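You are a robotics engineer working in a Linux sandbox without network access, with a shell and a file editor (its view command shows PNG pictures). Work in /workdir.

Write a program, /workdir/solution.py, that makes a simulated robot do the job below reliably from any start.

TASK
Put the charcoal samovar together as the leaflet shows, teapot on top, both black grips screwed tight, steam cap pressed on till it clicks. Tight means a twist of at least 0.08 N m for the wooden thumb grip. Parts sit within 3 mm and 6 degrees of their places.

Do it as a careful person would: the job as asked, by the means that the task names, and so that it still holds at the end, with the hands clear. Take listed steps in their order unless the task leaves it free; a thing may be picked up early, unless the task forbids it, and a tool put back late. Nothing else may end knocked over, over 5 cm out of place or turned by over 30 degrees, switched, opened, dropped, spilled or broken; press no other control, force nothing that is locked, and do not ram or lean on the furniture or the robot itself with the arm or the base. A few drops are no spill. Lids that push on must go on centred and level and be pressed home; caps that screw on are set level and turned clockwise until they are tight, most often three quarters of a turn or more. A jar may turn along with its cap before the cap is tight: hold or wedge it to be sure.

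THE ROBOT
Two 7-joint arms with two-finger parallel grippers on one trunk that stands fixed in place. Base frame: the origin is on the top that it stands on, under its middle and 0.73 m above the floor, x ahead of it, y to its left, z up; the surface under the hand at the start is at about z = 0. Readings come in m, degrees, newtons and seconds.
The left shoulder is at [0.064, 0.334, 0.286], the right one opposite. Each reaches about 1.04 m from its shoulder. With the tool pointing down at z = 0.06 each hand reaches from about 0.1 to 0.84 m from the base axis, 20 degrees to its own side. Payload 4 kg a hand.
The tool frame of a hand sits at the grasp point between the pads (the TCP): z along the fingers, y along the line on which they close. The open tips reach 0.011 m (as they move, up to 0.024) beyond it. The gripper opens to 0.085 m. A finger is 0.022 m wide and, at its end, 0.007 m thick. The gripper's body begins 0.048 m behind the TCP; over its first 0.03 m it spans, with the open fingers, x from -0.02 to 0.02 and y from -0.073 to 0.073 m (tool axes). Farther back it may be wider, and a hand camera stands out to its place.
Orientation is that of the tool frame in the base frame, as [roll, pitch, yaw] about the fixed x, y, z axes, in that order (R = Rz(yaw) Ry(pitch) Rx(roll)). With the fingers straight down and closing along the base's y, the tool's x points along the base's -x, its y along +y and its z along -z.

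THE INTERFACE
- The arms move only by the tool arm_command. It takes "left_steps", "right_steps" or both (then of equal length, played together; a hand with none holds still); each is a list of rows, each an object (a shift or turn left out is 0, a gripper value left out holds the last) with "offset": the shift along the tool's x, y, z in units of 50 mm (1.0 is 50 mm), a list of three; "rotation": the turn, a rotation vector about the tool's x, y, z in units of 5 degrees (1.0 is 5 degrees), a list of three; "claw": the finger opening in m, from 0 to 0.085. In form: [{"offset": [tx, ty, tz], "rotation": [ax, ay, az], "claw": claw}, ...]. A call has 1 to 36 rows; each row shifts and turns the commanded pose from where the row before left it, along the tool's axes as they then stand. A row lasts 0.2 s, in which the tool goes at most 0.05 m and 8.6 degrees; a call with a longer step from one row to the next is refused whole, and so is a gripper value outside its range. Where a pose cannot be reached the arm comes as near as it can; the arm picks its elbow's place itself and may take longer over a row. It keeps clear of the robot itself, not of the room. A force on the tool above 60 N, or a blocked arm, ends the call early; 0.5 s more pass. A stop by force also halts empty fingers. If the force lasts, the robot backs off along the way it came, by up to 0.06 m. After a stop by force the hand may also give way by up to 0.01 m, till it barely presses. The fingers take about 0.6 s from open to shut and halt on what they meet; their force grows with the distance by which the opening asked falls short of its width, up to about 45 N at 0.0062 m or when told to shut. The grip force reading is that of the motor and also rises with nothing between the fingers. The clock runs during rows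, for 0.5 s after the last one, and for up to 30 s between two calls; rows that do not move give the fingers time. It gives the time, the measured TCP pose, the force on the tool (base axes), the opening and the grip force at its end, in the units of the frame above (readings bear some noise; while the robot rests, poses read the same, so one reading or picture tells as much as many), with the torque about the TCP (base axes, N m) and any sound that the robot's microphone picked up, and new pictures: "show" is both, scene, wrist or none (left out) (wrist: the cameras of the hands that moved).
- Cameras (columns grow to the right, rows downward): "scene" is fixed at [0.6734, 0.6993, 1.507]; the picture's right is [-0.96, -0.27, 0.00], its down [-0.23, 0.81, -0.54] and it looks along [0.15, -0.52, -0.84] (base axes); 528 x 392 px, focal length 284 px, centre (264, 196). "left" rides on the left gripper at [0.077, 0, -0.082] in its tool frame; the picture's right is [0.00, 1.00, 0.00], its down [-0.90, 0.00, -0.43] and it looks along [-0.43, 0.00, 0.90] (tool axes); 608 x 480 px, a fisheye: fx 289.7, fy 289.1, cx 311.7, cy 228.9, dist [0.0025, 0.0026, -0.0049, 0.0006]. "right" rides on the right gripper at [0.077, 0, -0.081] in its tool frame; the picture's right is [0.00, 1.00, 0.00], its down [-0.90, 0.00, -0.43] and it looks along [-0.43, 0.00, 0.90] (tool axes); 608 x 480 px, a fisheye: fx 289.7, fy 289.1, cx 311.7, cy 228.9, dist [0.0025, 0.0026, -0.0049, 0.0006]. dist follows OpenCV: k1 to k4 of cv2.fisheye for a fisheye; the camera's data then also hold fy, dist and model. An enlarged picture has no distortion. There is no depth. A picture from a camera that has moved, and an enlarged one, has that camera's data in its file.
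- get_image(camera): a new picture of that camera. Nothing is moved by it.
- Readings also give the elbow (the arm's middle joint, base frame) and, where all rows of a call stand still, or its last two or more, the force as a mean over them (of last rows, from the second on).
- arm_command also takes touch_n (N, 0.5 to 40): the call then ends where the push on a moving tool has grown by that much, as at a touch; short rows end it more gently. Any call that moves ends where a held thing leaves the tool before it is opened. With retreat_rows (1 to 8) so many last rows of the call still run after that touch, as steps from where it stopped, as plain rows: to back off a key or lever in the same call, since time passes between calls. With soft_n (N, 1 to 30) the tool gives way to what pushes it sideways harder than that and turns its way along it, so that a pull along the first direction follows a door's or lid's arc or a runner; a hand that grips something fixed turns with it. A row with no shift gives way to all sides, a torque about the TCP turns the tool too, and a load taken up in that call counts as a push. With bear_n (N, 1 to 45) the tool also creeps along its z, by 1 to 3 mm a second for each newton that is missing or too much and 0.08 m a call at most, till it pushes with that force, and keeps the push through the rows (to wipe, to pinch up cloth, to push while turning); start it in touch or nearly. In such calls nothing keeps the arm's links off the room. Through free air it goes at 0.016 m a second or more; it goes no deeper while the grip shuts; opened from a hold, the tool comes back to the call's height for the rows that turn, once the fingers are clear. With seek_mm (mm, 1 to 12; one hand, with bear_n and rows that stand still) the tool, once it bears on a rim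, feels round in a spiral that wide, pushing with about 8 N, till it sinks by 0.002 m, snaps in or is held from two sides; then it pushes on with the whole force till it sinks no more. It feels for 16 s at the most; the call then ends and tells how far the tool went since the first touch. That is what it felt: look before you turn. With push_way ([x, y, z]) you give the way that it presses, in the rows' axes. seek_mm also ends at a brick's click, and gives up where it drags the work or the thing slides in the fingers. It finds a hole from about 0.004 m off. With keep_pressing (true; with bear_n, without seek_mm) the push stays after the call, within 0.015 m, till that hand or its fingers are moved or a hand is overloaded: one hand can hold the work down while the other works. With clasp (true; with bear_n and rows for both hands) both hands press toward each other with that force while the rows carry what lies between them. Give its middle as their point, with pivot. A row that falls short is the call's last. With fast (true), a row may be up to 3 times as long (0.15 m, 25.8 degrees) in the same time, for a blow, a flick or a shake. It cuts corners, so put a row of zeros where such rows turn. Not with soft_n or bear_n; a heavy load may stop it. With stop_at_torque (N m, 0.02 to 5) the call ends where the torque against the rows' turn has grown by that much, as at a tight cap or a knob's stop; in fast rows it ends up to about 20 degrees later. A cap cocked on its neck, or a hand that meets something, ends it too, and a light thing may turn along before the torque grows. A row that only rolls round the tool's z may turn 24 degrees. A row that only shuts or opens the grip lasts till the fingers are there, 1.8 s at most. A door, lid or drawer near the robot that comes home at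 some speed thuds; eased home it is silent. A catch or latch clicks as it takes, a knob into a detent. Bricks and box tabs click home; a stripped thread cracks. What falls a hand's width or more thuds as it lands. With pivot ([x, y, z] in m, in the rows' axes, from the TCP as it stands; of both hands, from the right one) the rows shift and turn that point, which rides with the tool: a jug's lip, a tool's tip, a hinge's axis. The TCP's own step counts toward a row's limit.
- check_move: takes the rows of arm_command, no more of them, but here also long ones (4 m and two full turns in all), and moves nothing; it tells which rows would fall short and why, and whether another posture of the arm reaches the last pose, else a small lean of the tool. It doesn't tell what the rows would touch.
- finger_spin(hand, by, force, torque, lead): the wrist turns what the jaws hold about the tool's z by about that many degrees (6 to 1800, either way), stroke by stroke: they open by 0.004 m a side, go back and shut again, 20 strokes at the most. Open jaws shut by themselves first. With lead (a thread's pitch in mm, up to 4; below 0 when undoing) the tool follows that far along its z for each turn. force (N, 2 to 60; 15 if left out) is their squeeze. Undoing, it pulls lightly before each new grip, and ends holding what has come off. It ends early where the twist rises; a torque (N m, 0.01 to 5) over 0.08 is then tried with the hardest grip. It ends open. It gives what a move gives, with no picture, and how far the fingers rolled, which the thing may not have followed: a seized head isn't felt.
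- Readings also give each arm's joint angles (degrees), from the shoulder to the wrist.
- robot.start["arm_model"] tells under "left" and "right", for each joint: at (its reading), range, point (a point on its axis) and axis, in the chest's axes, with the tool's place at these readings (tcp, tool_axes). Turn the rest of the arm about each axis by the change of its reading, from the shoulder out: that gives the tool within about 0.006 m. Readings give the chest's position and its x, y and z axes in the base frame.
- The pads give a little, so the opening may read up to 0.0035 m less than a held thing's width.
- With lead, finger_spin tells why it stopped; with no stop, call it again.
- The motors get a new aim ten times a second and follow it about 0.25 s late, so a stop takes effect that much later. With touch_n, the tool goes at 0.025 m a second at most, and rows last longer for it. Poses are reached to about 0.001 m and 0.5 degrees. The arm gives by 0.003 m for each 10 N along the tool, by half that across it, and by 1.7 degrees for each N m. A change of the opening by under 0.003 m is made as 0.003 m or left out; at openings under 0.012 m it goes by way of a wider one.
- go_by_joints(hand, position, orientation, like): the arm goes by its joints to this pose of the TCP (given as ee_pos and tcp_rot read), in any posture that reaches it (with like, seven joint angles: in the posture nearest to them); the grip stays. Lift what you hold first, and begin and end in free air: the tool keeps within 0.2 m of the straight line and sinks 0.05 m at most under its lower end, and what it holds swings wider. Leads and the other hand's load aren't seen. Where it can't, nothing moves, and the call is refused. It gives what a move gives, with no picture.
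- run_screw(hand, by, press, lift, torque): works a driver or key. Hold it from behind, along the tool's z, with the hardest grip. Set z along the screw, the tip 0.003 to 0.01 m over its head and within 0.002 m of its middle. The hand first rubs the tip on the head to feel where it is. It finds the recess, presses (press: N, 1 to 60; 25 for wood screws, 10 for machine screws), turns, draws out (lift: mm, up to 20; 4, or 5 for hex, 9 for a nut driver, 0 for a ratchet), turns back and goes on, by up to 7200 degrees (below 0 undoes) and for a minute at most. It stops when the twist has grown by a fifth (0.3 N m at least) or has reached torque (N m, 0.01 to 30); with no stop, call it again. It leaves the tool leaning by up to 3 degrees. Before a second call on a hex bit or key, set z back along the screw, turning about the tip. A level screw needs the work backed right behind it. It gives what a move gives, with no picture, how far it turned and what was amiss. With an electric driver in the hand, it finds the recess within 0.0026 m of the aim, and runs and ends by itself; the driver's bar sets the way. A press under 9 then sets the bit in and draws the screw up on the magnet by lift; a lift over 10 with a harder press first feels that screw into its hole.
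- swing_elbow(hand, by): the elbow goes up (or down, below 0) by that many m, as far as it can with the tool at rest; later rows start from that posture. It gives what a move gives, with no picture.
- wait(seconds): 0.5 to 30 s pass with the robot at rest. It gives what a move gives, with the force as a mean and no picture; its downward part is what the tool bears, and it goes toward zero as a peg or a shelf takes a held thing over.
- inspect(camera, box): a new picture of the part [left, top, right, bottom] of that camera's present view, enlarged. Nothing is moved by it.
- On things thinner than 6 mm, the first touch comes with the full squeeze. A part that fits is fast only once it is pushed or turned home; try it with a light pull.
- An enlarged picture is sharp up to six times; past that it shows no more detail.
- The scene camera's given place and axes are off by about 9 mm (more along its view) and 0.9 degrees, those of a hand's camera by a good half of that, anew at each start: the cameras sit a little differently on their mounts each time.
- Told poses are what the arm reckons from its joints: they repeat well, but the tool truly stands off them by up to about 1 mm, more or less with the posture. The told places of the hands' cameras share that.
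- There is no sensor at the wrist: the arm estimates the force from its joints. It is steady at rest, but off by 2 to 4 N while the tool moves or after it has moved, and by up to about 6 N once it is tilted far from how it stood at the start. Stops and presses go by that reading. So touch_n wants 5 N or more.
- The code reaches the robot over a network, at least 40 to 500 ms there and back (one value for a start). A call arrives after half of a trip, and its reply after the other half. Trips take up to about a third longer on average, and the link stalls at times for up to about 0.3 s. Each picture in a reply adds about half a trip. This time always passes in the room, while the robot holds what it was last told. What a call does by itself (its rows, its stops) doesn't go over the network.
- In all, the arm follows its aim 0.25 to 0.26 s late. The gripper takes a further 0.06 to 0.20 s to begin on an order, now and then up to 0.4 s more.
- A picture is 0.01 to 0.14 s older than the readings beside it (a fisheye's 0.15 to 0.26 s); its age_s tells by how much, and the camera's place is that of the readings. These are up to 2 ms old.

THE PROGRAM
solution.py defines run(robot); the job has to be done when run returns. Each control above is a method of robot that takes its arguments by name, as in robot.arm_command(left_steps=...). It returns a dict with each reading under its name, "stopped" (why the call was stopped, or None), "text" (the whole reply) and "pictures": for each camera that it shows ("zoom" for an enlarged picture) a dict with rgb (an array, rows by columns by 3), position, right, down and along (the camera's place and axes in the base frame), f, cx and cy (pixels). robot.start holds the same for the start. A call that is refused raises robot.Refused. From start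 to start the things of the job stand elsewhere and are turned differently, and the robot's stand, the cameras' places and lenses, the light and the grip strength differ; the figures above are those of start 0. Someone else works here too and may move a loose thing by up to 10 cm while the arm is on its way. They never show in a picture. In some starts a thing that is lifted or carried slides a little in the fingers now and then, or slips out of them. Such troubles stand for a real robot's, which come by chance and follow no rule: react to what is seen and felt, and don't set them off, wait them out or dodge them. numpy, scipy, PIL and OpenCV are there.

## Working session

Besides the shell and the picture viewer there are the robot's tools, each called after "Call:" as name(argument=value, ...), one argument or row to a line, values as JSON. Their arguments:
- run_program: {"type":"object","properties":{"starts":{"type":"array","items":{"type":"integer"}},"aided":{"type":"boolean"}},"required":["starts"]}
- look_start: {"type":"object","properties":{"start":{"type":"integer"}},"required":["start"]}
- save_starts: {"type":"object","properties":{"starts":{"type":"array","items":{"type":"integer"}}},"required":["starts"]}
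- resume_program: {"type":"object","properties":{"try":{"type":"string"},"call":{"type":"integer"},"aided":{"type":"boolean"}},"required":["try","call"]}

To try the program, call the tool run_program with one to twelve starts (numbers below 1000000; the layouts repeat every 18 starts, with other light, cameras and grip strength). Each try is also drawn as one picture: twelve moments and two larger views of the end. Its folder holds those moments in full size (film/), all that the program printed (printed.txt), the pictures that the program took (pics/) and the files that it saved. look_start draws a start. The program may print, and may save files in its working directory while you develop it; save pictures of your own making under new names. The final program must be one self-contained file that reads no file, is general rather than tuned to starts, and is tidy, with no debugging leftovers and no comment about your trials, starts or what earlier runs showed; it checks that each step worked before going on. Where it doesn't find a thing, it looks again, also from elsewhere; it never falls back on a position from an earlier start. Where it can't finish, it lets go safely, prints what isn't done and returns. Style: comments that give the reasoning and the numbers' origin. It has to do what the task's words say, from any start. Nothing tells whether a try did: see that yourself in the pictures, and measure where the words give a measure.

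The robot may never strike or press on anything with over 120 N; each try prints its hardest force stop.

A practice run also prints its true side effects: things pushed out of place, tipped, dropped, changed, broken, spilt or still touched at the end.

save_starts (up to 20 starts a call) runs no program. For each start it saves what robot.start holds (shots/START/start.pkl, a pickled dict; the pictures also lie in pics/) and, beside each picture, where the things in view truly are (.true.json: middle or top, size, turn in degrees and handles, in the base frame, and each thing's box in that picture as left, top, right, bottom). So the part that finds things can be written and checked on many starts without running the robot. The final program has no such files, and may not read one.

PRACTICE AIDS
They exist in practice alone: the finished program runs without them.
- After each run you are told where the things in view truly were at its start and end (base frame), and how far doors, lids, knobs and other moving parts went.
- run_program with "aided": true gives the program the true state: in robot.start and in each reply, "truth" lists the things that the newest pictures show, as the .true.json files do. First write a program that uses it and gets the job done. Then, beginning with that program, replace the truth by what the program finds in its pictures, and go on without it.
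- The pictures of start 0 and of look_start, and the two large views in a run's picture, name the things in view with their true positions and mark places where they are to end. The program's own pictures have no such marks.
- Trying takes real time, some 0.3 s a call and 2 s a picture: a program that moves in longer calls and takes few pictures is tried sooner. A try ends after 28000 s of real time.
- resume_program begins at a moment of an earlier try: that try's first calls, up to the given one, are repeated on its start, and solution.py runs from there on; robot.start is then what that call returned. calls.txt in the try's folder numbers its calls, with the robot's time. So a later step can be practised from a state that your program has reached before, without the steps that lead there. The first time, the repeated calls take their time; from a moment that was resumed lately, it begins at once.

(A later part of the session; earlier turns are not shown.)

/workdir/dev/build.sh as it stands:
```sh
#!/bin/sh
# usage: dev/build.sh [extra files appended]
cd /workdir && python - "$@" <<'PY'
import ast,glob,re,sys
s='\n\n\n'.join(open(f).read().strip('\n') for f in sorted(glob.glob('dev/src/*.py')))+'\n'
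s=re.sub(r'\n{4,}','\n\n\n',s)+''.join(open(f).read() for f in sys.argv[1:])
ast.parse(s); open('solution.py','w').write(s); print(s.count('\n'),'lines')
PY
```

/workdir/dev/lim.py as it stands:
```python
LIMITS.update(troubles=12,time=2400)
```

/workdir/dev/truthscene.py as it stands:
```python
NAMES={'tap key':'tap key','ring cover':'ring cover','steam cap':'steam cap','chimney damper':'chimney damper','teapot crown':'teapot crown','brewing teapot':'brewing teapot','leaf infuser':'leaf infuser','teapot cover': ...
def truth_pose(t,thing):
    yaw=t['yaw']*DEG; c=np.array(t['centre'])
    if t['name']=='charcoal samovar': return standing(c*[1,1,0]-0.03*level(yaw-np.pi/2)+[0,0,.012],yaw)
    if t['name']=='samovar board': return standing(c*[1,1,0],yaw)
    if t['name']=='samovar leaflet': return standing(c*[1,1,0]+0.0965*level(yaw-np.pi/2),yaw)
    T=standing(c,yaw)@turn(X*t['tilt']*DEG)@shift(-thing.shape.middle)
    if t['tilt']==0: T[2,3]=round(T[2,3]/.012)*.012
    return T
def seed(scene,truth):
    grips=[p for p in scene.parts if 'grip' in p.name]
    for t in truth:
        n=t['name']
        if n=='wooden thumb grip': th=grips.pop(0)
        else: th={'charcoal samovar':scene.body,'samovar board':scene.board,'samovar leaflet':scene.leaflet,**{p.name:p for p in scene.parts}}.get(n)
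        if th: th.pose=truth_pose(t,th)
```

```bash
cd /workdir && cut -c1-190 runs/069_start969/log.txt | head -32; dev/build.sh dev/truthscene.py dev/hooks.py dev/lim.py dev/e45.py
```

```text
t288 call 156 ADVANCE ring cover
  t290 002_spot FOUND ring cover 0.74 2109 TRUE [ 0. -0. -0.] tilt 180/180 dyaw -80
  MISFIT ring cover aside 207.5 up -133.9 ang 180.0 due 207.5
t290 cpu 3 PLAN ring cover left cost 0.32 w 58 lean 0 tip [23. 39. 17.] HOLE
  003_examine_ring_cover anew 0.66 2028 d [-0.1 -0.5 -0. ] [ 0.  0. -0.] TRUE [ 0. -1. -0.] tilt 180/180 dyaw -80
  sink False [ 0.1 -0.   0.1] F [1.4, 1.4, 0.5] op 71.1
  005_held_ring_cover sh 0.56 len 1561 d [-0.4 -0.2  0.2] [ 0.  -0.1  0. ] TRUE [-0. -1. -0.] tilt 180/180 dyaw -80
t314 call 171 HAND OVER left
    173 left 17 [450.  81. 419.] op 0.0559 0.0847 F [1.0, 2.8, -4.9] [-2.2, -0.9, -0.5] [-46.0, 41.2, -56.5, 111.4, -68.1, 64.7, 43.0]
    175 right 17 [448. -38. 465.] op 0.0559 0.0847 F [1.1, 2.8, -5.0] [0.0, 0.1, 1.2] [-38.8, 31.5, -51.8, 109.5, -76.8, 67.8, 39.3]
  006_ring_cover sh 0.73 len 1896 d [ 0.1  0.  -1.8] [ 0.  -0.1  0. ] TRUE [-0.  1. -0.] tilt 90/90 dyaw 1
    177 right 1 [448. -38. 465.] op 0.0559 0.0638 F [0.8, 2.8, -5.0] [0.0, 0.1, 1.3] [-38.8, 31.5, -51.8, 109.5, -76.8, 67.8, 39.3]
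    178 right 5 [450. -35. 465.] op 0.0559 0.0638 F [0.9, 2.9, -4.9] [0.5, 0.8, 1.8] [-38.4, 31.7, -51.9, 109.4, -77.0, 67.4, 40.4]
    179 right 21 [449.  44. 464.] op 0.0559 0.0638 F [1.0, 2.8, -4.8] [-0.5, 1.4, -0.3] [-27.5, 33.0, -53.9, 108.1, -83.7, 56.8, 42.5]
    180 right 1 [449.  44. 464.] op 0.0559 0.049 F [1.0, 2.6, -5.3] [-0.4, 1.3, 0.3] [-27.5, 33.0, -53.9, 108.1, -83.7, 56.8, 42.5]
    181 left 1 [450.  81. 419.] op 0.0699 0.049 F [1.5, 1.8, -2.6] [0.1, 1.6, -0.1] [-46.0, 41.1, -56.5, 111.4, -68.1, 64.7, 43.0]
    182 left 8 [450. 160. 419.] op 0.0699 0.049 F [0.7, 0.8, -2.4] [0.1, 1.7, -0.2] [-54.4, 41.7, -53.5, 107.8, -60.2, 74.9, 39.0]
    183 left 1 [450. 160. 419.] op 0.0851 0.049 F [0.7, 0.9, -2.4] [0.0, 1.6, -0.2] [-54.4, 41.7, -53.5, 107.8, -60.2, 74.9, 39.0]
  008_held_ring_cover sh 0.82 len 1345 d [ 0.   0.1 -0.7] [ 0.2 -0.1  0.2] TRUE [-0.  1. -0.] tilt 0/0 dyaw 0
  sink False [ 1.  -0.4  0. ] F [0.1, -0.4, 3.7] op 49.0
  009_examine_ring_cover anew 0.85 1999 d [ 0.3 -0.1  0. ] [-0.  -0.2  0.8] TRUE [-1. -0. -0.] tilt 0/0 dyaw -0
t362 call 194 ADVANCE ring cover
t362 cpu 11 PLAN ring cover right cost 1.31 w 50 lean 0 tip [ 0.  0. 14.] seat
  010_examine_ring_cover anew 0.86 2024 d [ 0.5 -0.1 -0. ] [-0.  0. -0.] TRUE [-1.  0. -0.] tilt 0/0 dyaw -0
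  sink False [-0.3 -0.1  0.1] F [-0.5, 0.0, -0.1] op 64.2
  012_held_ring_cover sh 0.83 len 1394 d [ 0.3  0.5 -0.2] [ 0.  -0.1 -0.1] TRUE [0. 0. 0.] tilt 0/0 dyaw -0
  014_held_ring_cover sh 0.75 len 1298 d [-0.  -0.   4.1] [-0.   0.  -0.2] TRUE [-0.  1. -1.] tilt 0/0 dyaw -0
  LOAD MOVED [ 0.  -0.  -4.1] [0.  0.  0.2]  TRUE [-0.  1. -1.] tilt 0/0 dyaw -0
  016_samovar_body sh 0.76 len 1026 d [-0.   0.2  0. ] [ 0.  0. -0.] TRUE [ 0.3 -0.3] -0
  018_samovar_body sh 0.76 len 2049 d [-0. -0.  0.] [ 0.  0. -0.] TRUE [ 0.3 -0.3] -0
  021_held_ring_cover sh 0.72 len 1244 d [-0.   0.   0.1] [ 0.   0.2 -0.2] TRUE [-0. -0.  0.] tilt 0/0 dyaw 0
  sink False [ 0.4 -0.5 -0.3] F [-0.2, -0.7, 2.4] op 50.2
2480 lines
```

```bash
cd /workdir && ls dev dev/src && cat dev/e45.py && cat dev/build.sh && wc -l solution.py
```

```text
Run 065 (final_065, unaided 955-965): 10 OK, 958 FAILED ("left arm finds no way home" in first look); 959 printed "right arm finds no way home" at the end.
final_066 = 065 + retrace in go_home, bearing limit, second look after near miss (check_spots)
Run 066 (final_066): 958,959 (repeats) OK; fresh 966,967,970,971,972,976,977 OK; 968 sim could not run; 969 FAILED (ring cover slipped, then 'fingers did not close' x12)
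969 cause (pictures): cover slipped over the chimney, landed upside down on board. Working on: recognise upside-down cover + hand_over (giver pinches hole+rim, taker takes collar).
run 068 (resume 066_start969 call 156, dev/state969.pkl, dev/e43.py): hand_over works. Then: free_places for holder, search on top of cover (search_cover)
dev:
build.sh
clean_051.py
dim.py
dv.py
e1.py
e2.py
e3.py
e30.py
e31.py
e32.py
e33.py
e34.py
e35.py
e36.py
e37.py
e38.py
e4.py
e40.py
e41.py
e42.py
e43.py
e44.py
e45.py
e5.py
e6.py
e7.py
e8.py
e_elbow.py
ed.py
fake.py
final_046.py
final_054.py
final_057.py
final_061.py
final_062.py
final_065.py
final_066.py
hooks.py
k.py
lg.sh
lim.py
models0.py
p_spin.py
p_spin2.py
rect.py
resume.sh
sheet.py
src
src_bak044
src_bak057
src_bak061
st.py
state969.pkl
t1.py
t10.py
t11.py
t12.py
t13.py
t14.py
t15.py
t16.py
t17.py
t2.py
t20.py
t21.py
t22.py
t23.py
t24.py
t25.py
t26.py
t27.py
t28.py
t29.py
t3.py
t30.py
t31.py
t32.py
t33.py
t34.py
t35.py
t36.py
t37.py
t38.py
t39.py
t4.py
t40.py
t41.py
t42.py
t43.py
t44.py
t45.py
t46.py
t47.py
t48.py
t49.py
t5.py
t6.py
t7.py
t8.py
t9.py
tab.py
trace.py
truthscene.py
tt.py
turns.py
xlib.py

dev/src:
10_math.py
20_shape.py
30_parts.py
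35_hand.py
40_fit.py
45_search.py
47_rough.py
50_arm.py
60_scene.py
65_eyes.py
67_find.py
70_plan.py
80_handle.py
90_job.py

# lets each small part fall once from near its waiting place over the seat
DROPPED=set()
@wrapm(Handler,'put')
def _(old,self,arm,target,watch=True):
    part=arm.load
    if target.is_seat and part in (self.grips[1],self.cap,self.parts[5],self.parts[6],self.lid) and part not in DROPPED:
        DROPPED.add(part); tool=self.line_up(arm,target,watch); rng=np.random.default_rng(int(1e5*self.body.pose[0,3])+len(DROPPED))
        out=heading(part.seats()[0,:3,3]-self.body.pose[:3,3])
        d=rng.uniform(.018,.03)*level(out+rng.choice([-1,1])*125*DEG) if part.proud else rng.uniform(.035,.05)*level(rng.uniform(0,6.3))
        arm.slide(shift(d+.003*Z)@arm.pose); print(T_(self),'call',_CALLS[0],'== DROP',part.name,d*1e3)
        part.pose=arm.pose@arm.held; arm.load=None; part.forget(); self.let_go(arm); raise Trouble('dropped')
    old(self,arm,target,watch)
@wrapm(Finder,'search_cover')
def _(old,self,thing):
    if thing.pose is not None: return
    save_state(self,'search'); old(self,thing); v=_START[2]; rec=sorted(v.rec,key=lambda r:-r[0]); m=rec[0][2]
    print('  ',T_(self),keep('oncover',v,thing.shape,m.pose,**ctx(self)),thing.pose is not None,[(round(m.share,2),round(k)) for k,t,m in rec[:6]],tr(self,thing,m.pose))
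LIMITS.update(troubles=16,time=3000)
#!/bin/sh
# usage: dev/build.sh [extra files appended]
cd /workdir && python - "$@" <<'PY'
import ast,glob,re,sys
s='\n\n\n'.join(open(f).read().strip('\n') for f in sorted(glob.glob('dev/src/*.py')))+'\n'
s=re.sub(r'\n{4,}','\n\n\n',s)+''.join(open(f).read() for f in sys.argv[1:])
ast.parse(s); open('solution.py','w').write(s); print(s.count('\n'),'lines')
PY
2480 solution.py
```

```bash
cd /workdir && dev/build.sh && cat solution.py | sed -n 1,520p
```

```text
2273 lines
"""Puts a charcoal samovar together as its leaflet shows.

Every thing on the table is modelled by its turned profiles, and is found by fitting the model's edges to the pictures
of the hand cameras. A part is measured where it lies, in the fingers and on its seat. One that cannot be taken straight
to its seat is first set down more nearly upright. After any trouble the hands are freed, the scene is looked at again,
and the work goes on with the first part of the leaflet that is not done.
"""

import contextlib
import functools
import itertools
from collections import deque, namedtuple

import cv2
import numpy as np
from scipy.optimize import least_squares
from scipy.spatial.transform import Rotation

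MM = 0.001
DEG = np.pi / 180
X, Y, Z = np.eye(3)


class Trouble(Exception):
    """A step did not go as planned; another look and another attempt may mend it."""


class Stuck(Exception):
    """All that might have mended it has been tried."""


# ---------------------------------------------------------------- rigid motions (4 x 4 matrices, metres, radians)

def unit(v):
    v = np.asarray(v, float)
    return v / (np.linalg.norm(v, axis=-1, keepdims=True) + 1e-12)


def frame(rotation=np.eye(3), position=(0, 0, 0)):
    """A pose, or a stack of poses if either argument is a stack."""
    pose = np.zeros(np.broadcast_shapes(np.shape(rotation)[:-2], np.shape(position)[:-1]) + (4, 4))
    pose[..., :3, :3], pose[..., :3, 3], pose[..., 3, 3] = rotation, position, 1
    return pose


def shift(v):
    return frame(position=v)


def turn(vector):
    return frame(Rotation.from_rotvec(vector).as_matrix())


def raised(pose, height):
    return shift(np.multiply.outer(height, Z)) @ pose


def inverse(pose):
    return np.linalg.inv(pose)


def carry(pose, points):
    """Points as moved by a pose, or by each of a stack of poses."""
    if pose.ndim > 2:
        return np.asarray(points) @ pose[..., :3, :3].swapaxes(-1, -2) + pose[..., None, :3, 3]
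    return np.asarray(points) @ pose[:3, :3].T + pose[:3, 3]


def nudge(x):
    """The small motion with shift x[:3] and rotation vector x[3:6]."""
    return frame(cv2.Rodrigues(np.asarray(x[3:6], float))[0], x[:3])


def rotation_vector(pose):
    return Rotation.from_matrix(pose[..., :3, :3]).as_rotvec()


def swing(a, b):
    """The smallest turn that takes direction a to direction b."""
    axis = np.cross(a, b)
    if np.linalg.norm(axis) < 1e-9:
        axis = np.cross(a, X if abs(a[0]) < 0.9 else Y)
    return turn(unit(axis) * angle_between(a, b))


def angle_between(a, b):
    return np.arccos(np.clip((unit(a) * unit(b)).sum(-1), -1, 1))


def heading(v):
    return np.arctan2(v[..., 1], v[..., 0])


def level(angle):
    return np.stack([np.cos(angle), np.sin(angle), np.zeros_like(angle)], -1)


def wrap(angle):
    return (angle + np.pi) % (2 * np.pi) - np.pi


def standing(position, yaw=0.0):
    return shift(position) @ turn(np.multiply.outer(yaw, Z))


def spins(count):
    """Turns about z that divide the full circle evenly."""
    return standing((0, 0, 0), np.arange(count) * 2 * np.pi / count)


def is_flat(pose):
    return abs(pose[2, 2]) > np.cos(0.1 * DEG)


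def alike(a, b, distance, angle):
    return np.linalg.norm(a[:3, 3] - b[:3, 3]) < distance and np.linalg.norm(rotation_vector(inverse(a) @ b)) < angle


def nearest(poses, pose):
    return poses[np.abs(poses - pose).sum((1, 2)).argmin()]


def upright(pose, height):
    """The pose stood straight, with its origin at that height."""
    return standing((*pose[:2, 3], height), heading(pose[:3, 0]))


def apart(a, b):
    """The distance of two places as seen from above."""
    return np.linalg.norm((np.asarray(a) - b)[..., :2], axis=-1)


# ---------------------------------------------------------------- shapes and the edges that they show

def lathe(profile, at=(0, 0, 0), axis=Z):
    """A turned piece. Its closed profile is (radius, height) pairs in mm: out along the foot, up, and back in."""
    return np.reshape(profile, (-1, 2)) * MM, shift(np.array(at) * MM) @ swing(Z, unit(axis))


def rod(a, b, radius):
    length = np.linalg.norm(np.subtract(b, a))
    return lathe([0, 0, radius, 0, radius, length, 0, length], a, np.subtract(b, a))


def bent_rod(corners, radius):
    return [rod(a, b, radius) for a, b in zip(corners, corners[1:])]


def block(low, high, pose=np.eye(4)):
    """A box between two opposite corners (mm), as half its size and the pose of its middle."""
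    return np.subtract(high, low) * MM / 2, pose @ shift(np.add(high, low) * MM / 2)


FAR = 30 * MM  # gaps wider than this are all alike


class Shape:
    """A rigid thing of turned pieces, tubes (their ends draw no edge), wires (edges only) and blocks (bulk only).

    Corners of a profile that turn by less than blunt degrees look rounded, and show only where they form the outline.
    """

    def __init__(self, pieces=(), tubes=(), wires=(), blocks=(), blunt=40):
        self.blunt, self.edged, self.tubes = blunt * DEG, pieces, tubes
        self.pieces, self.wires, self.blocks = [*pieces, *tubes], np.reshape(wires, (-1, 2, 3)) * MM, blocks
        rings, bands = [], []
        cloud = [carry(pose, half * np.array(list(itertools.product((-1, 1), repeat=3)))) for half, pose in blocks]
        for k, (profile, pose) in enumerate(self.pieces):
            cloud.append(carry(pose, np.concatenate([r * level(np.arange(0, 2 * np.pi, min(0.008 / r, 0.5))) + z * Z
                                                     for r, z in profile if r > 0])))
            ahead = np.roll(profile, -1, 0)
            normal = unit((ahead - profile) @ [[0, -1], [1, 0]])
            for i, (r, z) in enumerate(profile):
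                if max(r, ahead[i, 0]) > 0:
                    bands.append([*pose[:3, 3], *pose[:3, 2], r, z, *ahead[i], *normal[i]])
                if r > 0 and k < len(pieces):
                    rings.append((pose, r, z, normal[i - 1], normal[i]))
        self.rings, self.bands, self.sampled = rings, np.reshape(bands, (-1, 12)), {}
        self.clouds, self.cloud = cloud, np.concatenate(cloud)
        self.low, self.high = self.cloud.min(0), self.cloud.max(0)
        self.middle = (self.low + self.high) / 2
        self.radius = np.linalg.norm(self.cloud - self.middle, axis=1).max()

    def split(self):
        """The shape as two: the round core on its axis, and the details that stick out of that and show its turn."""
        return [Shape(*([(profile, pose) for profile, pose in kind if (np.abs(pose[:2, 2:]).max() < 1e-4) == on_axis]
                        for kind in (self.edged, self.tubes))) for on_axis in (True, False)]

    def distance(self, points):
        """How far points (own axes) are outside the shape, up to FAR; below zero inside."""
        gap = np.full(len(points), FAR)
        near = np.flatnonzero(((points > self.low - FAR) & (points < self.high + FAR)).all(1))
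        for profile, pose in self.pieces if len(near) else ():
            x, y, z = ((points[near] - pose[:3, 3]) @ pose[:3, :3]).T
            flat = np.column_stack([np.hypot(x, y), z])
            close = ((flat > profile.min(0) - FAR) & (flat < profile.max(0) + FAR)).all(1)
            dr, dz = flat[close].T[..., None] - profile.T[:, None]
            run_r, run_z = (np.roll(profile, -1, 0) - profile).T
            s = np.clip((dr * run_r + dz * run_z) / (run_r ** 2 + run_z ** 2), 0, 1)
            # A point is inside the profile if an odd number of its sides lie farther out at that height.
            walls_beyond = (((dz < 0) != (dz < run_z)) & ((dr * run_z < dz * run_r) == (run_z > 0))).sum(1)
            here = np.hypot(dr - s * run_r, dz - s * run_z).min(1) * (1 - 2 * (walls_beyond % 2))
            gap[near[close]] = np.minimum(gap[near[close]], here)
        for half, pose in self.blocks:
            over = np.abs((points[near] - pose[:3, 3]) @ pose[:3, :3]) - half
            gap[near] = np.minimum(gap[near], np.linalg.norm(np.maximum(over, 0), axis=1) + np.minimum(over.max(1), 0))
        return gap

    def ring_points(self, step):
        """Points round every corner of the profiles, with their tangents and the normals of the two faces there."""
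        if step not in self.sampled:
            out = [np.zeros((0, 4, 3))]
            for pose, r, z, before, after in self.rings:
                t = np.linspace(0, 2 * np.pi, max(8, int(2 * np.pi * r / step)), endpoint=False)[:, None]
                outward, axis = np.cos(t) * pose[:3, 0] + np.sin(t) * pose[:3, 1], pose[:3, 2]
                out.append(np.stack([pose[:3, 3] + r * outward + z * axis, np.cross(axis, outward),
                                     before[0] * outward + before[1] * axis,
                                     after[0] * outward + after[1] * axis], 1))
            self.sampled[step] = np.concatenate(out).transpose(1, 0, 2)
        return self.sampled[step]

    def hits(self, eye, points):
        """Where the rays from eye (0) through points (1) meet the surface: (rays, bands, 2), inf for a miss."""
        centre, axis, (r0, z0, r1, z1, nr, nz) = self.bands[:, :3], self.bands[:, 3:6], self.bands[:, 6:].T
        ray, off = points - eye, eye - centre
        # Each band lies on the cone nr * r = k0 + k1 * t along a ray; squared, that is a quadratic in t.
        z_eye, z_ray = (off * axis).sum(1), ray @ axis.T
        rr = (ray * ray).sum(1)[:, None] - z_ray ** 2, ray @ off.T - z_eye * z_ray, (off * off).sum(1) - z_eye ** 2
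        k0, k1 = nr * r0 + nz * (z0 - z_eye), -nz * z_ray
        a, b, c = nr ** 2 * rr[0] - k1 ** 2, nr ** 2 * rr[1] - k0 * k1, nr ** 2 * rr[2] - k0 ** 2
        square = np.where(np.abs(nr) < 1e-6, 0, b * b - a * c)
        out = []
        for sign in (-1, 1):
            t = (-b + sign * np.sqrt(np.maximum(square, 0))) / (a + 1e-30)
            dr = np.sqrt(np.maximum(rr[0] * t * t + 2 * rr[1] * t + rr[2], 0)) - r0
            dz = z_eye + t * z_ray - z0
            along = (dr * (r1 - r0) + dz * (z1 - z0)) / ((r1 - r0) ** 2 + (z1 - z0) ** 2)
            real = (square >= 0) & (t > 0) & (along >= 0) & (along <= 1) & (np.abs(dr * nr + dz * nz) < 1e-5)
            out.append(np.where(real, t, np.inf))
        return np.stack(out, 2)

    def edges(self, eye, step):
        """The edges seen from eye (own axes), about step apart: points, tangents, outward normals, is-outline."""
        step = 1.25 ** round(np.log(step) / np.log(1.25))
        point, tangent, before, after = self.ring_points(step)
        front = [((eye - point) * n).sum(1) > 0 for n in (before, after)]
        keep = (front[0] != front[1]) | (front[0] & ((before * after).sum(1) < np.cos(self.blunt)))
        found = [(point[keep], tangent[keep], unit(before + after)[keep])]
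        for band in self.bands:  # an outward band draws the two lines along which the view grazes it
            centre, axis, (r0, z0, r1, z1, nr, nz) = band[:3], band[3:6], band[6:]
            height = (eye - centre) @ axis
            toward = eye - centre - height * axis
            graze = (nr * r0 - nz * (height - z0)) / (nr * np.linalg.norm(toward) + 1e-12)
            count = round(np.hypot(r1 - r0, z1 - z0) / step)
            if nr > 0 and abs(graze) < 1 and count:
                toward, s = unit(toward), (np.arange(count)[:, None] + 0.5) / count
                sideways = np.sqrt(1 - graze ** 2) * np.cross(axis, toward)
                for outward in (graze * toward + sideways, graze * toward - sideways):
                    run = (r1 - r0) * outward + (z1 - z0) * axis
                    found.append((centre + r0 * outward + z0 * axis + s * run, unit(run) + 0 * s,
                                  nr * outward + nz * axis + 0 * s))
        for a, b in self.wires:
            count = max(1, round(np.linalg.norm(b - a) / step))
            s = (np.arange(count)[:, None] + 0.5) / count
            found.append((a + s * (b - a), unit(b - a) + 0 * s, Z + 0 * s))
        point, tangent, normal = (np.concatenate(v) for v in zip(*found))
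        first = self.hits(eye, point + 0.08 * MM * normal).min((1, 2), initial=np.inf)
        seen = first > 1
        return point[seen], tangent[seen], normal[seen], np.isinf(first[seen])


# ---------------------------------------------------------------- the samovar set (mm, measured from pictures)

BOARD_TOP = 12 * MM
BOARD_HALF = np.array([460, 165]) * MM
COVER_TOP = 11.6 * MM  # the ring cover's flat top, over its foot

# A stretch along z that the pads may pinch along y: in the axes of any of places, in any of turns about the axis.
Hold = namedtuple("Hold", "low high width turns places", defaults=[spins(24), spins(1)])


class Thing:
    """Something on the table. pose (foot of its axis, z up along it) is None until it has been found."""

    def __init__(self, name, shape, pose=None):
        self.name, self.shape, self.pose = name, shape, pose
        self.round = len(shape.pieces) == 1  # it looks the same in every turn about its axis
        self.large = shape.radius > 50 * MM
        self.turns = spins(1)  # the turns about its axis in which it is as good as in any other
        self.members = {self}  # the things that its shape takes in
        self.doubted = False  # it has to be looked at before its pose is trusted

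    @property
    def middle(self):
        return carry(self.pose, self.shape.middle)


class Part(Thing):
    """A loose part and where it belongs: at seat in its host's axes, in any of turns about its own axis.

    It first meets the host entry mm above that and is let go drop mm above it. A part that has to be screwed or
    pressed home comes to rest proud mm above its seat at first.
    """

    def __init__(self, name, shape, holds, host, seat, entry, turns=spins(24), drop=0, proud=0):
        super().__init__(name, shape)
        self.holds, self.host, self.seat, self.turns = holds, host, shift(np.array(seat) * MM), turns
        self.entry, self.drop, self.proud = entry * MM, drop * MM, proud * MM
        self.mounted = self.fast = False  # it has been put on its seat; it has been screwed or pressed home there
        self.last_seen = None  # where the search begins if it is lost
        self.placings = self.strokes = 0  # how often it has been put on its seat; how many strokes it has been screwed

    @property
    def done(self):
        return self.mounted and not self.doubted and (self.fast or not self.proud)

    def forget(self):
        self.last_seen, self.pose, self.mounted, self.doubted = self.middle, None, False, False

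    def suppose_seated(self):
        self.pose, self.mounted, self.doubted = self.seats()[0], True, True

    def due(self):
        """Where it belongs if every part under it sits exactly."""
        return (self.host.due() if isinstance(self.host, Part) else self.host.pose) @ self.seat

    def seats(self):
        """Its places on the host as that stands. A round host may stand in any turn, so the body's heading counts."""
        footing = self.host.pose
        if self.host.round:
            footing = standing(footing[:3, 3], heading(self.due()[:3, 0]))
        return footing @ self.seat @ self.turns


def samovar_set():
    """The body, and the loose parts in the leaflet's order. The tap points along -y, the handles lie on the x axis."""
    body = Thing("samovar body", Shape(
        [lathe([67.8, 85, 71.4, 85, 71.4, 152, 73.4, 153.5, 71.9, 165, 67.8, 165]),
         lathe([15.8, 60, 19, 60, 19, 200, 15.8, 200]),
         lathe([0, 70, 11, 70, 11, 98, 7.2, 98, 6.1, 96.8, 6.1, 76, 0, 76], (0, -100, 0)),
         rod((98, -23.7, 145), (98, 23.7, 145), 7.1), rod((-98, -23.7, 145), (-98, 23.7, 145), 7.1)],
        [lathe([0, 48, 40, 50, 58, 60, 68, 74, 71, 85, 67.8, 85, 55, 66, 0, 62]),
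         rod((0, -70, 84), (0, -91, 84), 6.3),
         *bent_rod([(0, -109, 82), (0, -122, 82), (0, -128, 77), (0, -130, 60)], 4.6)],
        blocks=[block((-52, -52, 0), (52, 52, 50)), block((66, -30, 120), (102, 30, 146)),
                block((-102, -30, 120), (-66, 30, 146))]))
    bow = [lathe([4.45, 0, 5.7, -2.17, 8.2, -2.17, 9.45, 0, 8.2, 2.17, 5.7, 2.17], at, Y)
           for at in ((-8, 0, 38), (8, 0, 38), (0, 0, 50))]
    key = Part("tap key", Shape([lathe([0, 0, 4, 0, 5.5, 1.5, 5.5, 20, 9, 20, 9, 24, 4, 24, 4, 32, 0, 32]), *bow],
                                blunt=65),
               [Hold(53, 59, 4.3, spins(2)), Hold(36, 40, 34.9, spins(4)[1::2])],
               body, (0, -100, 78), 20, spins(2))
    studs = [lathe([0, 11, 2.4, 11, 2.4, 18.6, 1.5, 19.4, 0, 19.4], (x, 0, 0)) for x in (-55, 55)]
    vent = lathe([0, 11, 4.2, 11, 4.2, 18.8, 0, 18.8], (0, -55, 0))
    cover = Part("ring cover", Shape([lathe([19.8, 5.5, 63.2, 5.5, 63.2, 0, 67.3, 0, 67.3, 5.5, 74, 5.5, 74, 8.5,
                                             60, 11.6, 25, 11.6, 25, 25.6, 19.8, 25.6]), *studs, vent]),
                 [Hold(13, 25.6, 50)], body, (0, 0, 159.5), 36, spins(1))
    grip = Shape([lathe([2.75, 0, 8, 0, 6.3, 6, 10.7, 11, 11.5, 21, 8, 25.1, 0, 26, 0, 10, 2.75, 10])])
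    grips = [Part(f"{side} thumb grip", grip, [Hold(14, 21.1, 23)], cover, (x, 0, 11.6), 7.8, proud=2)
             for side, x in (("left", -55), ("right", 55))]
    cap = Part("steam cap", Shape([lathe([5.3, 0, 8, 0, 8, 14, 5, 17, 0, 17, 0, 12, 4.5, 12, 4.5, 1])]),
               [Hold(0, 14, 16)], cover, (0, -55, 11.6), 7.2, proud=5)
    damper = Part("chimney damper", Shape([lathe([0, 0, 14.2, 0, 15.2, 1, 15.2, 8, 18.5, 8, 18.5, 11, 7, 11, 7, 23,
                                                  5, 25, 0, 25])]),
                  [Hold(11, 23, 14), Hold(8, 11, 37)], body, (0, 0, 192), 8)
    crown = Part("teapot crown", Shape([lathe([20.4, 0, 23.5, 0, 23.5, 18, 29, 30, 29, 46, 25.7, 46, 25.05, 40,
                                               20.4, 40])]),
                 [Hold(30, 46, 58)], body, (0, 0, 185), 18)
    handle = [(-35, 0, 49.7), (-56, 0, 54.8), (-63.6, 0, 52.3), (-68.3, 0, 45.3), (-68, 0, 33), (-61.5, 0, 25.2),
              (-39, 0, 21.5)]
    spout = [(41, 0, 26.9), (56.3, 0, 34.3), (62.6, 0, 54.1), (70.4, 0, 62)]
    belly = lathe([0, 0, 23.5, 0, 23.5, 7, 35.5, 13.4, 42.5, 27, 42.2, 41, 33.8, 54, 26, 58.3, 26, 64, 21.9, 64,
                   21.9, 57, 34, 45, 38.5, 33, 35, 21, 24, 12, 0, 5])
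    # The belly is wider than the jaws and the neck is too low for the pads, so the teapot is held by its handle, or
    # else by its spout. If it has fallen on its side, one pad goes under its foot and the other on its mouth.
    pot = Part("brewing teapot", Shape([belly], bent_rod(handle, 4.6) + bent_rod(spout, 5.1)),
               [Hold(21, 31, 9.5, spins(1), shift(-60 * MM * X) @ spins(2)),
                Hold(33, 43, 10.2, spins(1), shift(58 * MM * X) @ spins(2)),
                Hold(14, 24, 64, spins(6), shift(32 * MM * Z) @ turn(X * 90 * DEG) @ spins(2))],
               crown, (0, 0, 40), 6, spins(1))
    # The infuser's flange is no wider than the teapot's neck, which stops the finger tips 5 mm short of the seat.
    infuser = Part("leaf infuser", Shape([lathe([0, 0, 18.8, 0, 20.8, 2, 20.8, 35, 25.5, 35, 25.5, 37, 18.1, 37,
                                                 18.1, 3, 0, 3])]),
                   [Hold(35, 37, 51), Hold(2, 30, 41.6)], pot, (0, 0, 29), 35, drop=5)
    lid = Part("teapot cover", Shape([lathe([0, 0, 16.5, 0, 17.7, 1.2, 17.7, 7, 25.5, 7, 25.5, 10, 7, 16, 7, 26,
                                             4, 29, 0, 29])]),
               [Hold(16, 26, 14), Hold(7, 10, 51)], infuser, (0, 0, 30), 7)
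    return body, [key, cover, *grips, cap, damper, crown, pot, infuser, lid]


BOARD_CORNERS = np.array([(-460, -165, 12), (460, -165, 12), (460, 165, 12), (-460, 165, 12)])
LEAFLET_CORNERS = np.array([(-210, 0, 5), (210, 0, 5), (210, 153, 264.5), (-210, 153, 264.5)])


def furnishings():
    """The board, the wooden peg that stands on it, and the leaflet; origins lie on the table, x along the long side."""
    board = Shape(wires=list(zip(BOARD_CORNERS, np.roll(BOARD_CORNERS, 1, 0))),
                  blocks=[block(BOARD_CORNERS[0] * (1, 1, 0), BOARD_CORNERS[2])])
    peg = Shape([lathe([0, 0, 12, 0, 12, 24, 7.1, 24, 6.1, 23, 6.1, 4, 0, 4])])
    leaflet = Shape(wires=list(zip(LEAFLET_CORNERS, np.roll(LEAFLET_CORNERS, 1, 0))),
                    blocks=[block((-214, -0.5, 0), (214, 40, 305), shift(5 * MM * Z) @ turn(-X * 30.5 * DEG))])
    return Thing("board", board), Thing("peg", peg), Thing("leaflet", leaflet)


# ---------------------------------------------------------------- the hand's outline (tool axes)

OPEN = 0.085
DOWN = turn(Y * np.pi)
# A hand camera's nominal pose in the tool's axes.
MOUNT = frame(np.column_stack([Y, unit([-0.9028, 0, -0.43]), unit([-0.43, 0, 0.9028])]), (0.0769, 0, -0.0818))
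PAD_HALF = 11 * MM


def tip_reach(opening):
    """How far the finger tips stand beyond the TCP: the pads swing on 57 mm links, from 11 mm (open) to 24 mm."""
    return np.sqrt(0.05715 ** 2 - (opening / 2 - 0.0049) ** 2) - 0.0326


def hand_bars(opening):
    """The hand as bars, in mm: the two ends (y, z) of the middle line, half the width, and the span in x."""
    face, tip = opening / 2 / MM, tip_reach(opening) / MM
    joint, elbow = (face + 8, tip - 45), (face + 26, tip - 50)
    finger = [((face + 3.3, tip), (face + 3.3, tip - 37.5), 3.3, -11, 11),
              ((face + 10, tip - 6), (face + 10, tip - 42), 3.5, -7.5, 7.5),
              ((face + 7, tip - 38), (12.7, -80), 7, -19, 19),
              (joint, (face + 32, tip - 50), 7, -13.5, 13.5),
              (elbow, (63, -108 + 1.4 * tip), 7, -14, 14)]
    mirrored = [((-a[0], a[1]), (-b[0], b[1]), *rest) for a, b, *rest in finger]
    return finger + mirrored + [((0, -46), (0, -78), 27, -17, 17), ((0, -78), (0, -140), 40, -36, 36)]


# The wrist, the camera, and the block on the other side.
UNSEEN_BARS = [((0, -140), (0, -300), 43, -43, 43), ((0, -72), (0, -126), 20, 36, 90),
               ((0, -78), (0, -140), 16, -52, -36)]


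def bar_points(bar, gap):
    """Points on a bar's surface, at most gap (mm) apart."""
    a, b, half, x0, x1 = np.array(bar[0], float), np.array(bar[1], float), *bar[2:]
    counts = [int(size / gap) + 2 for size in (np.linalg.norm(b - a), 2 * half, x1 - x0)]
    grid = np.stack(np.meshgrid(*[np.linspace(0, 1, n) for n in counts]), -1).reshape(-1, 3)
    s, t, u = grid[((grid == 0) | (grid == 1)).any(1)].T
    flat = a + s[:, None] * (b - a) + (2 * t[:, None] - 1) * half * (unit(b - a) @ [[0, 1], [-1, 0]])
    return np.column_stack([x0 + u * (x1 - x0), flat]) * MM


@functools.lru_cache(64)
def hand_points(opening, gap):
    """Points on the hand's surface: gap (mm) apart on the fingers, twice that on the bulkier pieces behind them."""
    return np.concatenate([bar_points(bar, gap if bar[2] < 10 else 2 * gap)
                           for bar in hand_bars(opening) + UNSEEN_BARS])


def tip_points(opening):
    """Points on the pads' ends, where a grasp is tightest; the inner ones keep 1.5 mm off what is pinched."""
    across = np.linspace(-PAD_HALF, PAD_HALF, 9)
    return np.array([(x, side * (opening / 2 + depth * MM), tip_reach(opening))
                     for side in (-1, 1) for depth, xs in ((1.5, across), (6.6, across[::8])) for x in xs])


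# ---------------------------------------------------------------- pictures, and fitting shapes to them

class View:
    """A whole (fisheye) or an enlarged (pinhole) picture. told is the camera's told pose, fix its mount's error."""

    def __init__(self, picture, fix=np.eye(4)):
        axes = np.column_stack([picture["right"], picture["down"], picture["along"]])
        self.told = frame(Rotation.from_matrix(axes).as_matrix(), picture["position"])
        self.camera = self.told @ fix
        self.rgb, self.f, self.dist = picture["rgb"], picture["f"], picture.get("dist")
        self.scale = np.array([self.f, picture.get("fy", self.f)])
        self.centre = np.array([picture["cx"], picture["cy"]]) - 0.5
        self.free = np.zeros(self.rgb.shape[:2], np.uint8)
        self.free[4:-4, 4:-4] = 1
        if self.dist is not None:  # the fisheye's image ends about 62 degrees off its axis
            self.free &= cv2.circle(0 * self.free, self.centre.astype(int), int(60 * DEG * self.f), 1, -1)
        self.blockers = []  # shapes that may hide what is looked for, each with its pose as seen from the camera
        self.maps = {}
        # The root lifts the faint edges of black parts to a par with those of bright ones.
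        tone = cv2.GaussianBlur(np.sqrt(self.rgb.astype(np.float32) + 8) * 16, (0, 0), 1.0)
        self.slopes = [cv2.Sobel(tone, cv2.CV_32F, *order, scale=1 / 8) for order in ((1, 0), (0, 1))]
        self.grain = max(0.35, float(np.quantile(np.linalg.norm(self.slopes[0][::3, ::3], axis=2), 0.3)))

    def pixels(self, points):
        """Columns and rows of points that are given in the camera's axes."""
        if self.dist is None:
            return self.centre + self.scale * points[..., :2] / np.maximum(points[..., 2:], 1e-3)
        aside = np.hypot(points[..., :1], points[..., 1:2]) + 1e-9
        angle = np.minimum(np.arctan2(aside, points[..., 2:]), np.pi / 2)
        bent = angle * np.polyval([*self.dist[::-1], 1], angle ** 2)
        return self.centre + self.scale * points[..., :2] * (bent / aside)

    def project(self, points):
        return self.pixels(carry(inverse(self.camera), points))

    def sees(self, pixels):
        return sample(self.free, pixels, cv2.INTER_NEAREST) > 0

    def outline(self, shape, pose, spacing=5):
        """A shape's edges (pose in the camera's axes) that the picture can show: points, pixels, outward normals."""
        step = spacing * max(pose[2, 3], 0.05) / self.f
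        point, tangent, normal, outer = shape.edges(inverse(pose)[:3, 3], step)
        pixel, ahead, beside = (self.pixels(carry(pose, point + 1e-4 * d)) for d in (0, tangent, normal))
        across = unit(ahead - pixel) @ [[0, -1], [1, 0]]
        across *= np.where(((beside - pixel) * across).sum(1) < 0, -1, 1)[:, None]
        # Edges that run toward the camera are drawn short; they count by their length in the picture.
        length = np.minimum(np.linalg.norm(ahead - pixel, axis=1) * step / 1e-4 / spacing, 1.5)
        # Edges that fall on top of each other count once.
        cells = np.unique((pixel / spacing).round() @ [1, 4096], return_inverse=True)[1]
        length *= np.minimum(1.6 / np.bincount(cells, length + 1e-9), 1)[cells]
        keep = self.sees(pixel)
        for other, its_pose in self.blockers:
            into = inverse(its_pose)
            keep[keep] = other.hits(into[:3, 3], carry(into @ pose, point[keep])).min((1, 2), initial=9) > 0.995
        return point[keep], pixel[keep], across[keep], length[keep], outer[keep]

    def crossings(self, pixel, across, reach):
        """How surely a sharp edge crosses each normal (0 to 1), and at which offset, in steps of one pixel."""
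        steps = np.arange(-reach - 3, reach + 4, dtype=float)
        along = across @ [[0, 1], [-1, 0]]
```

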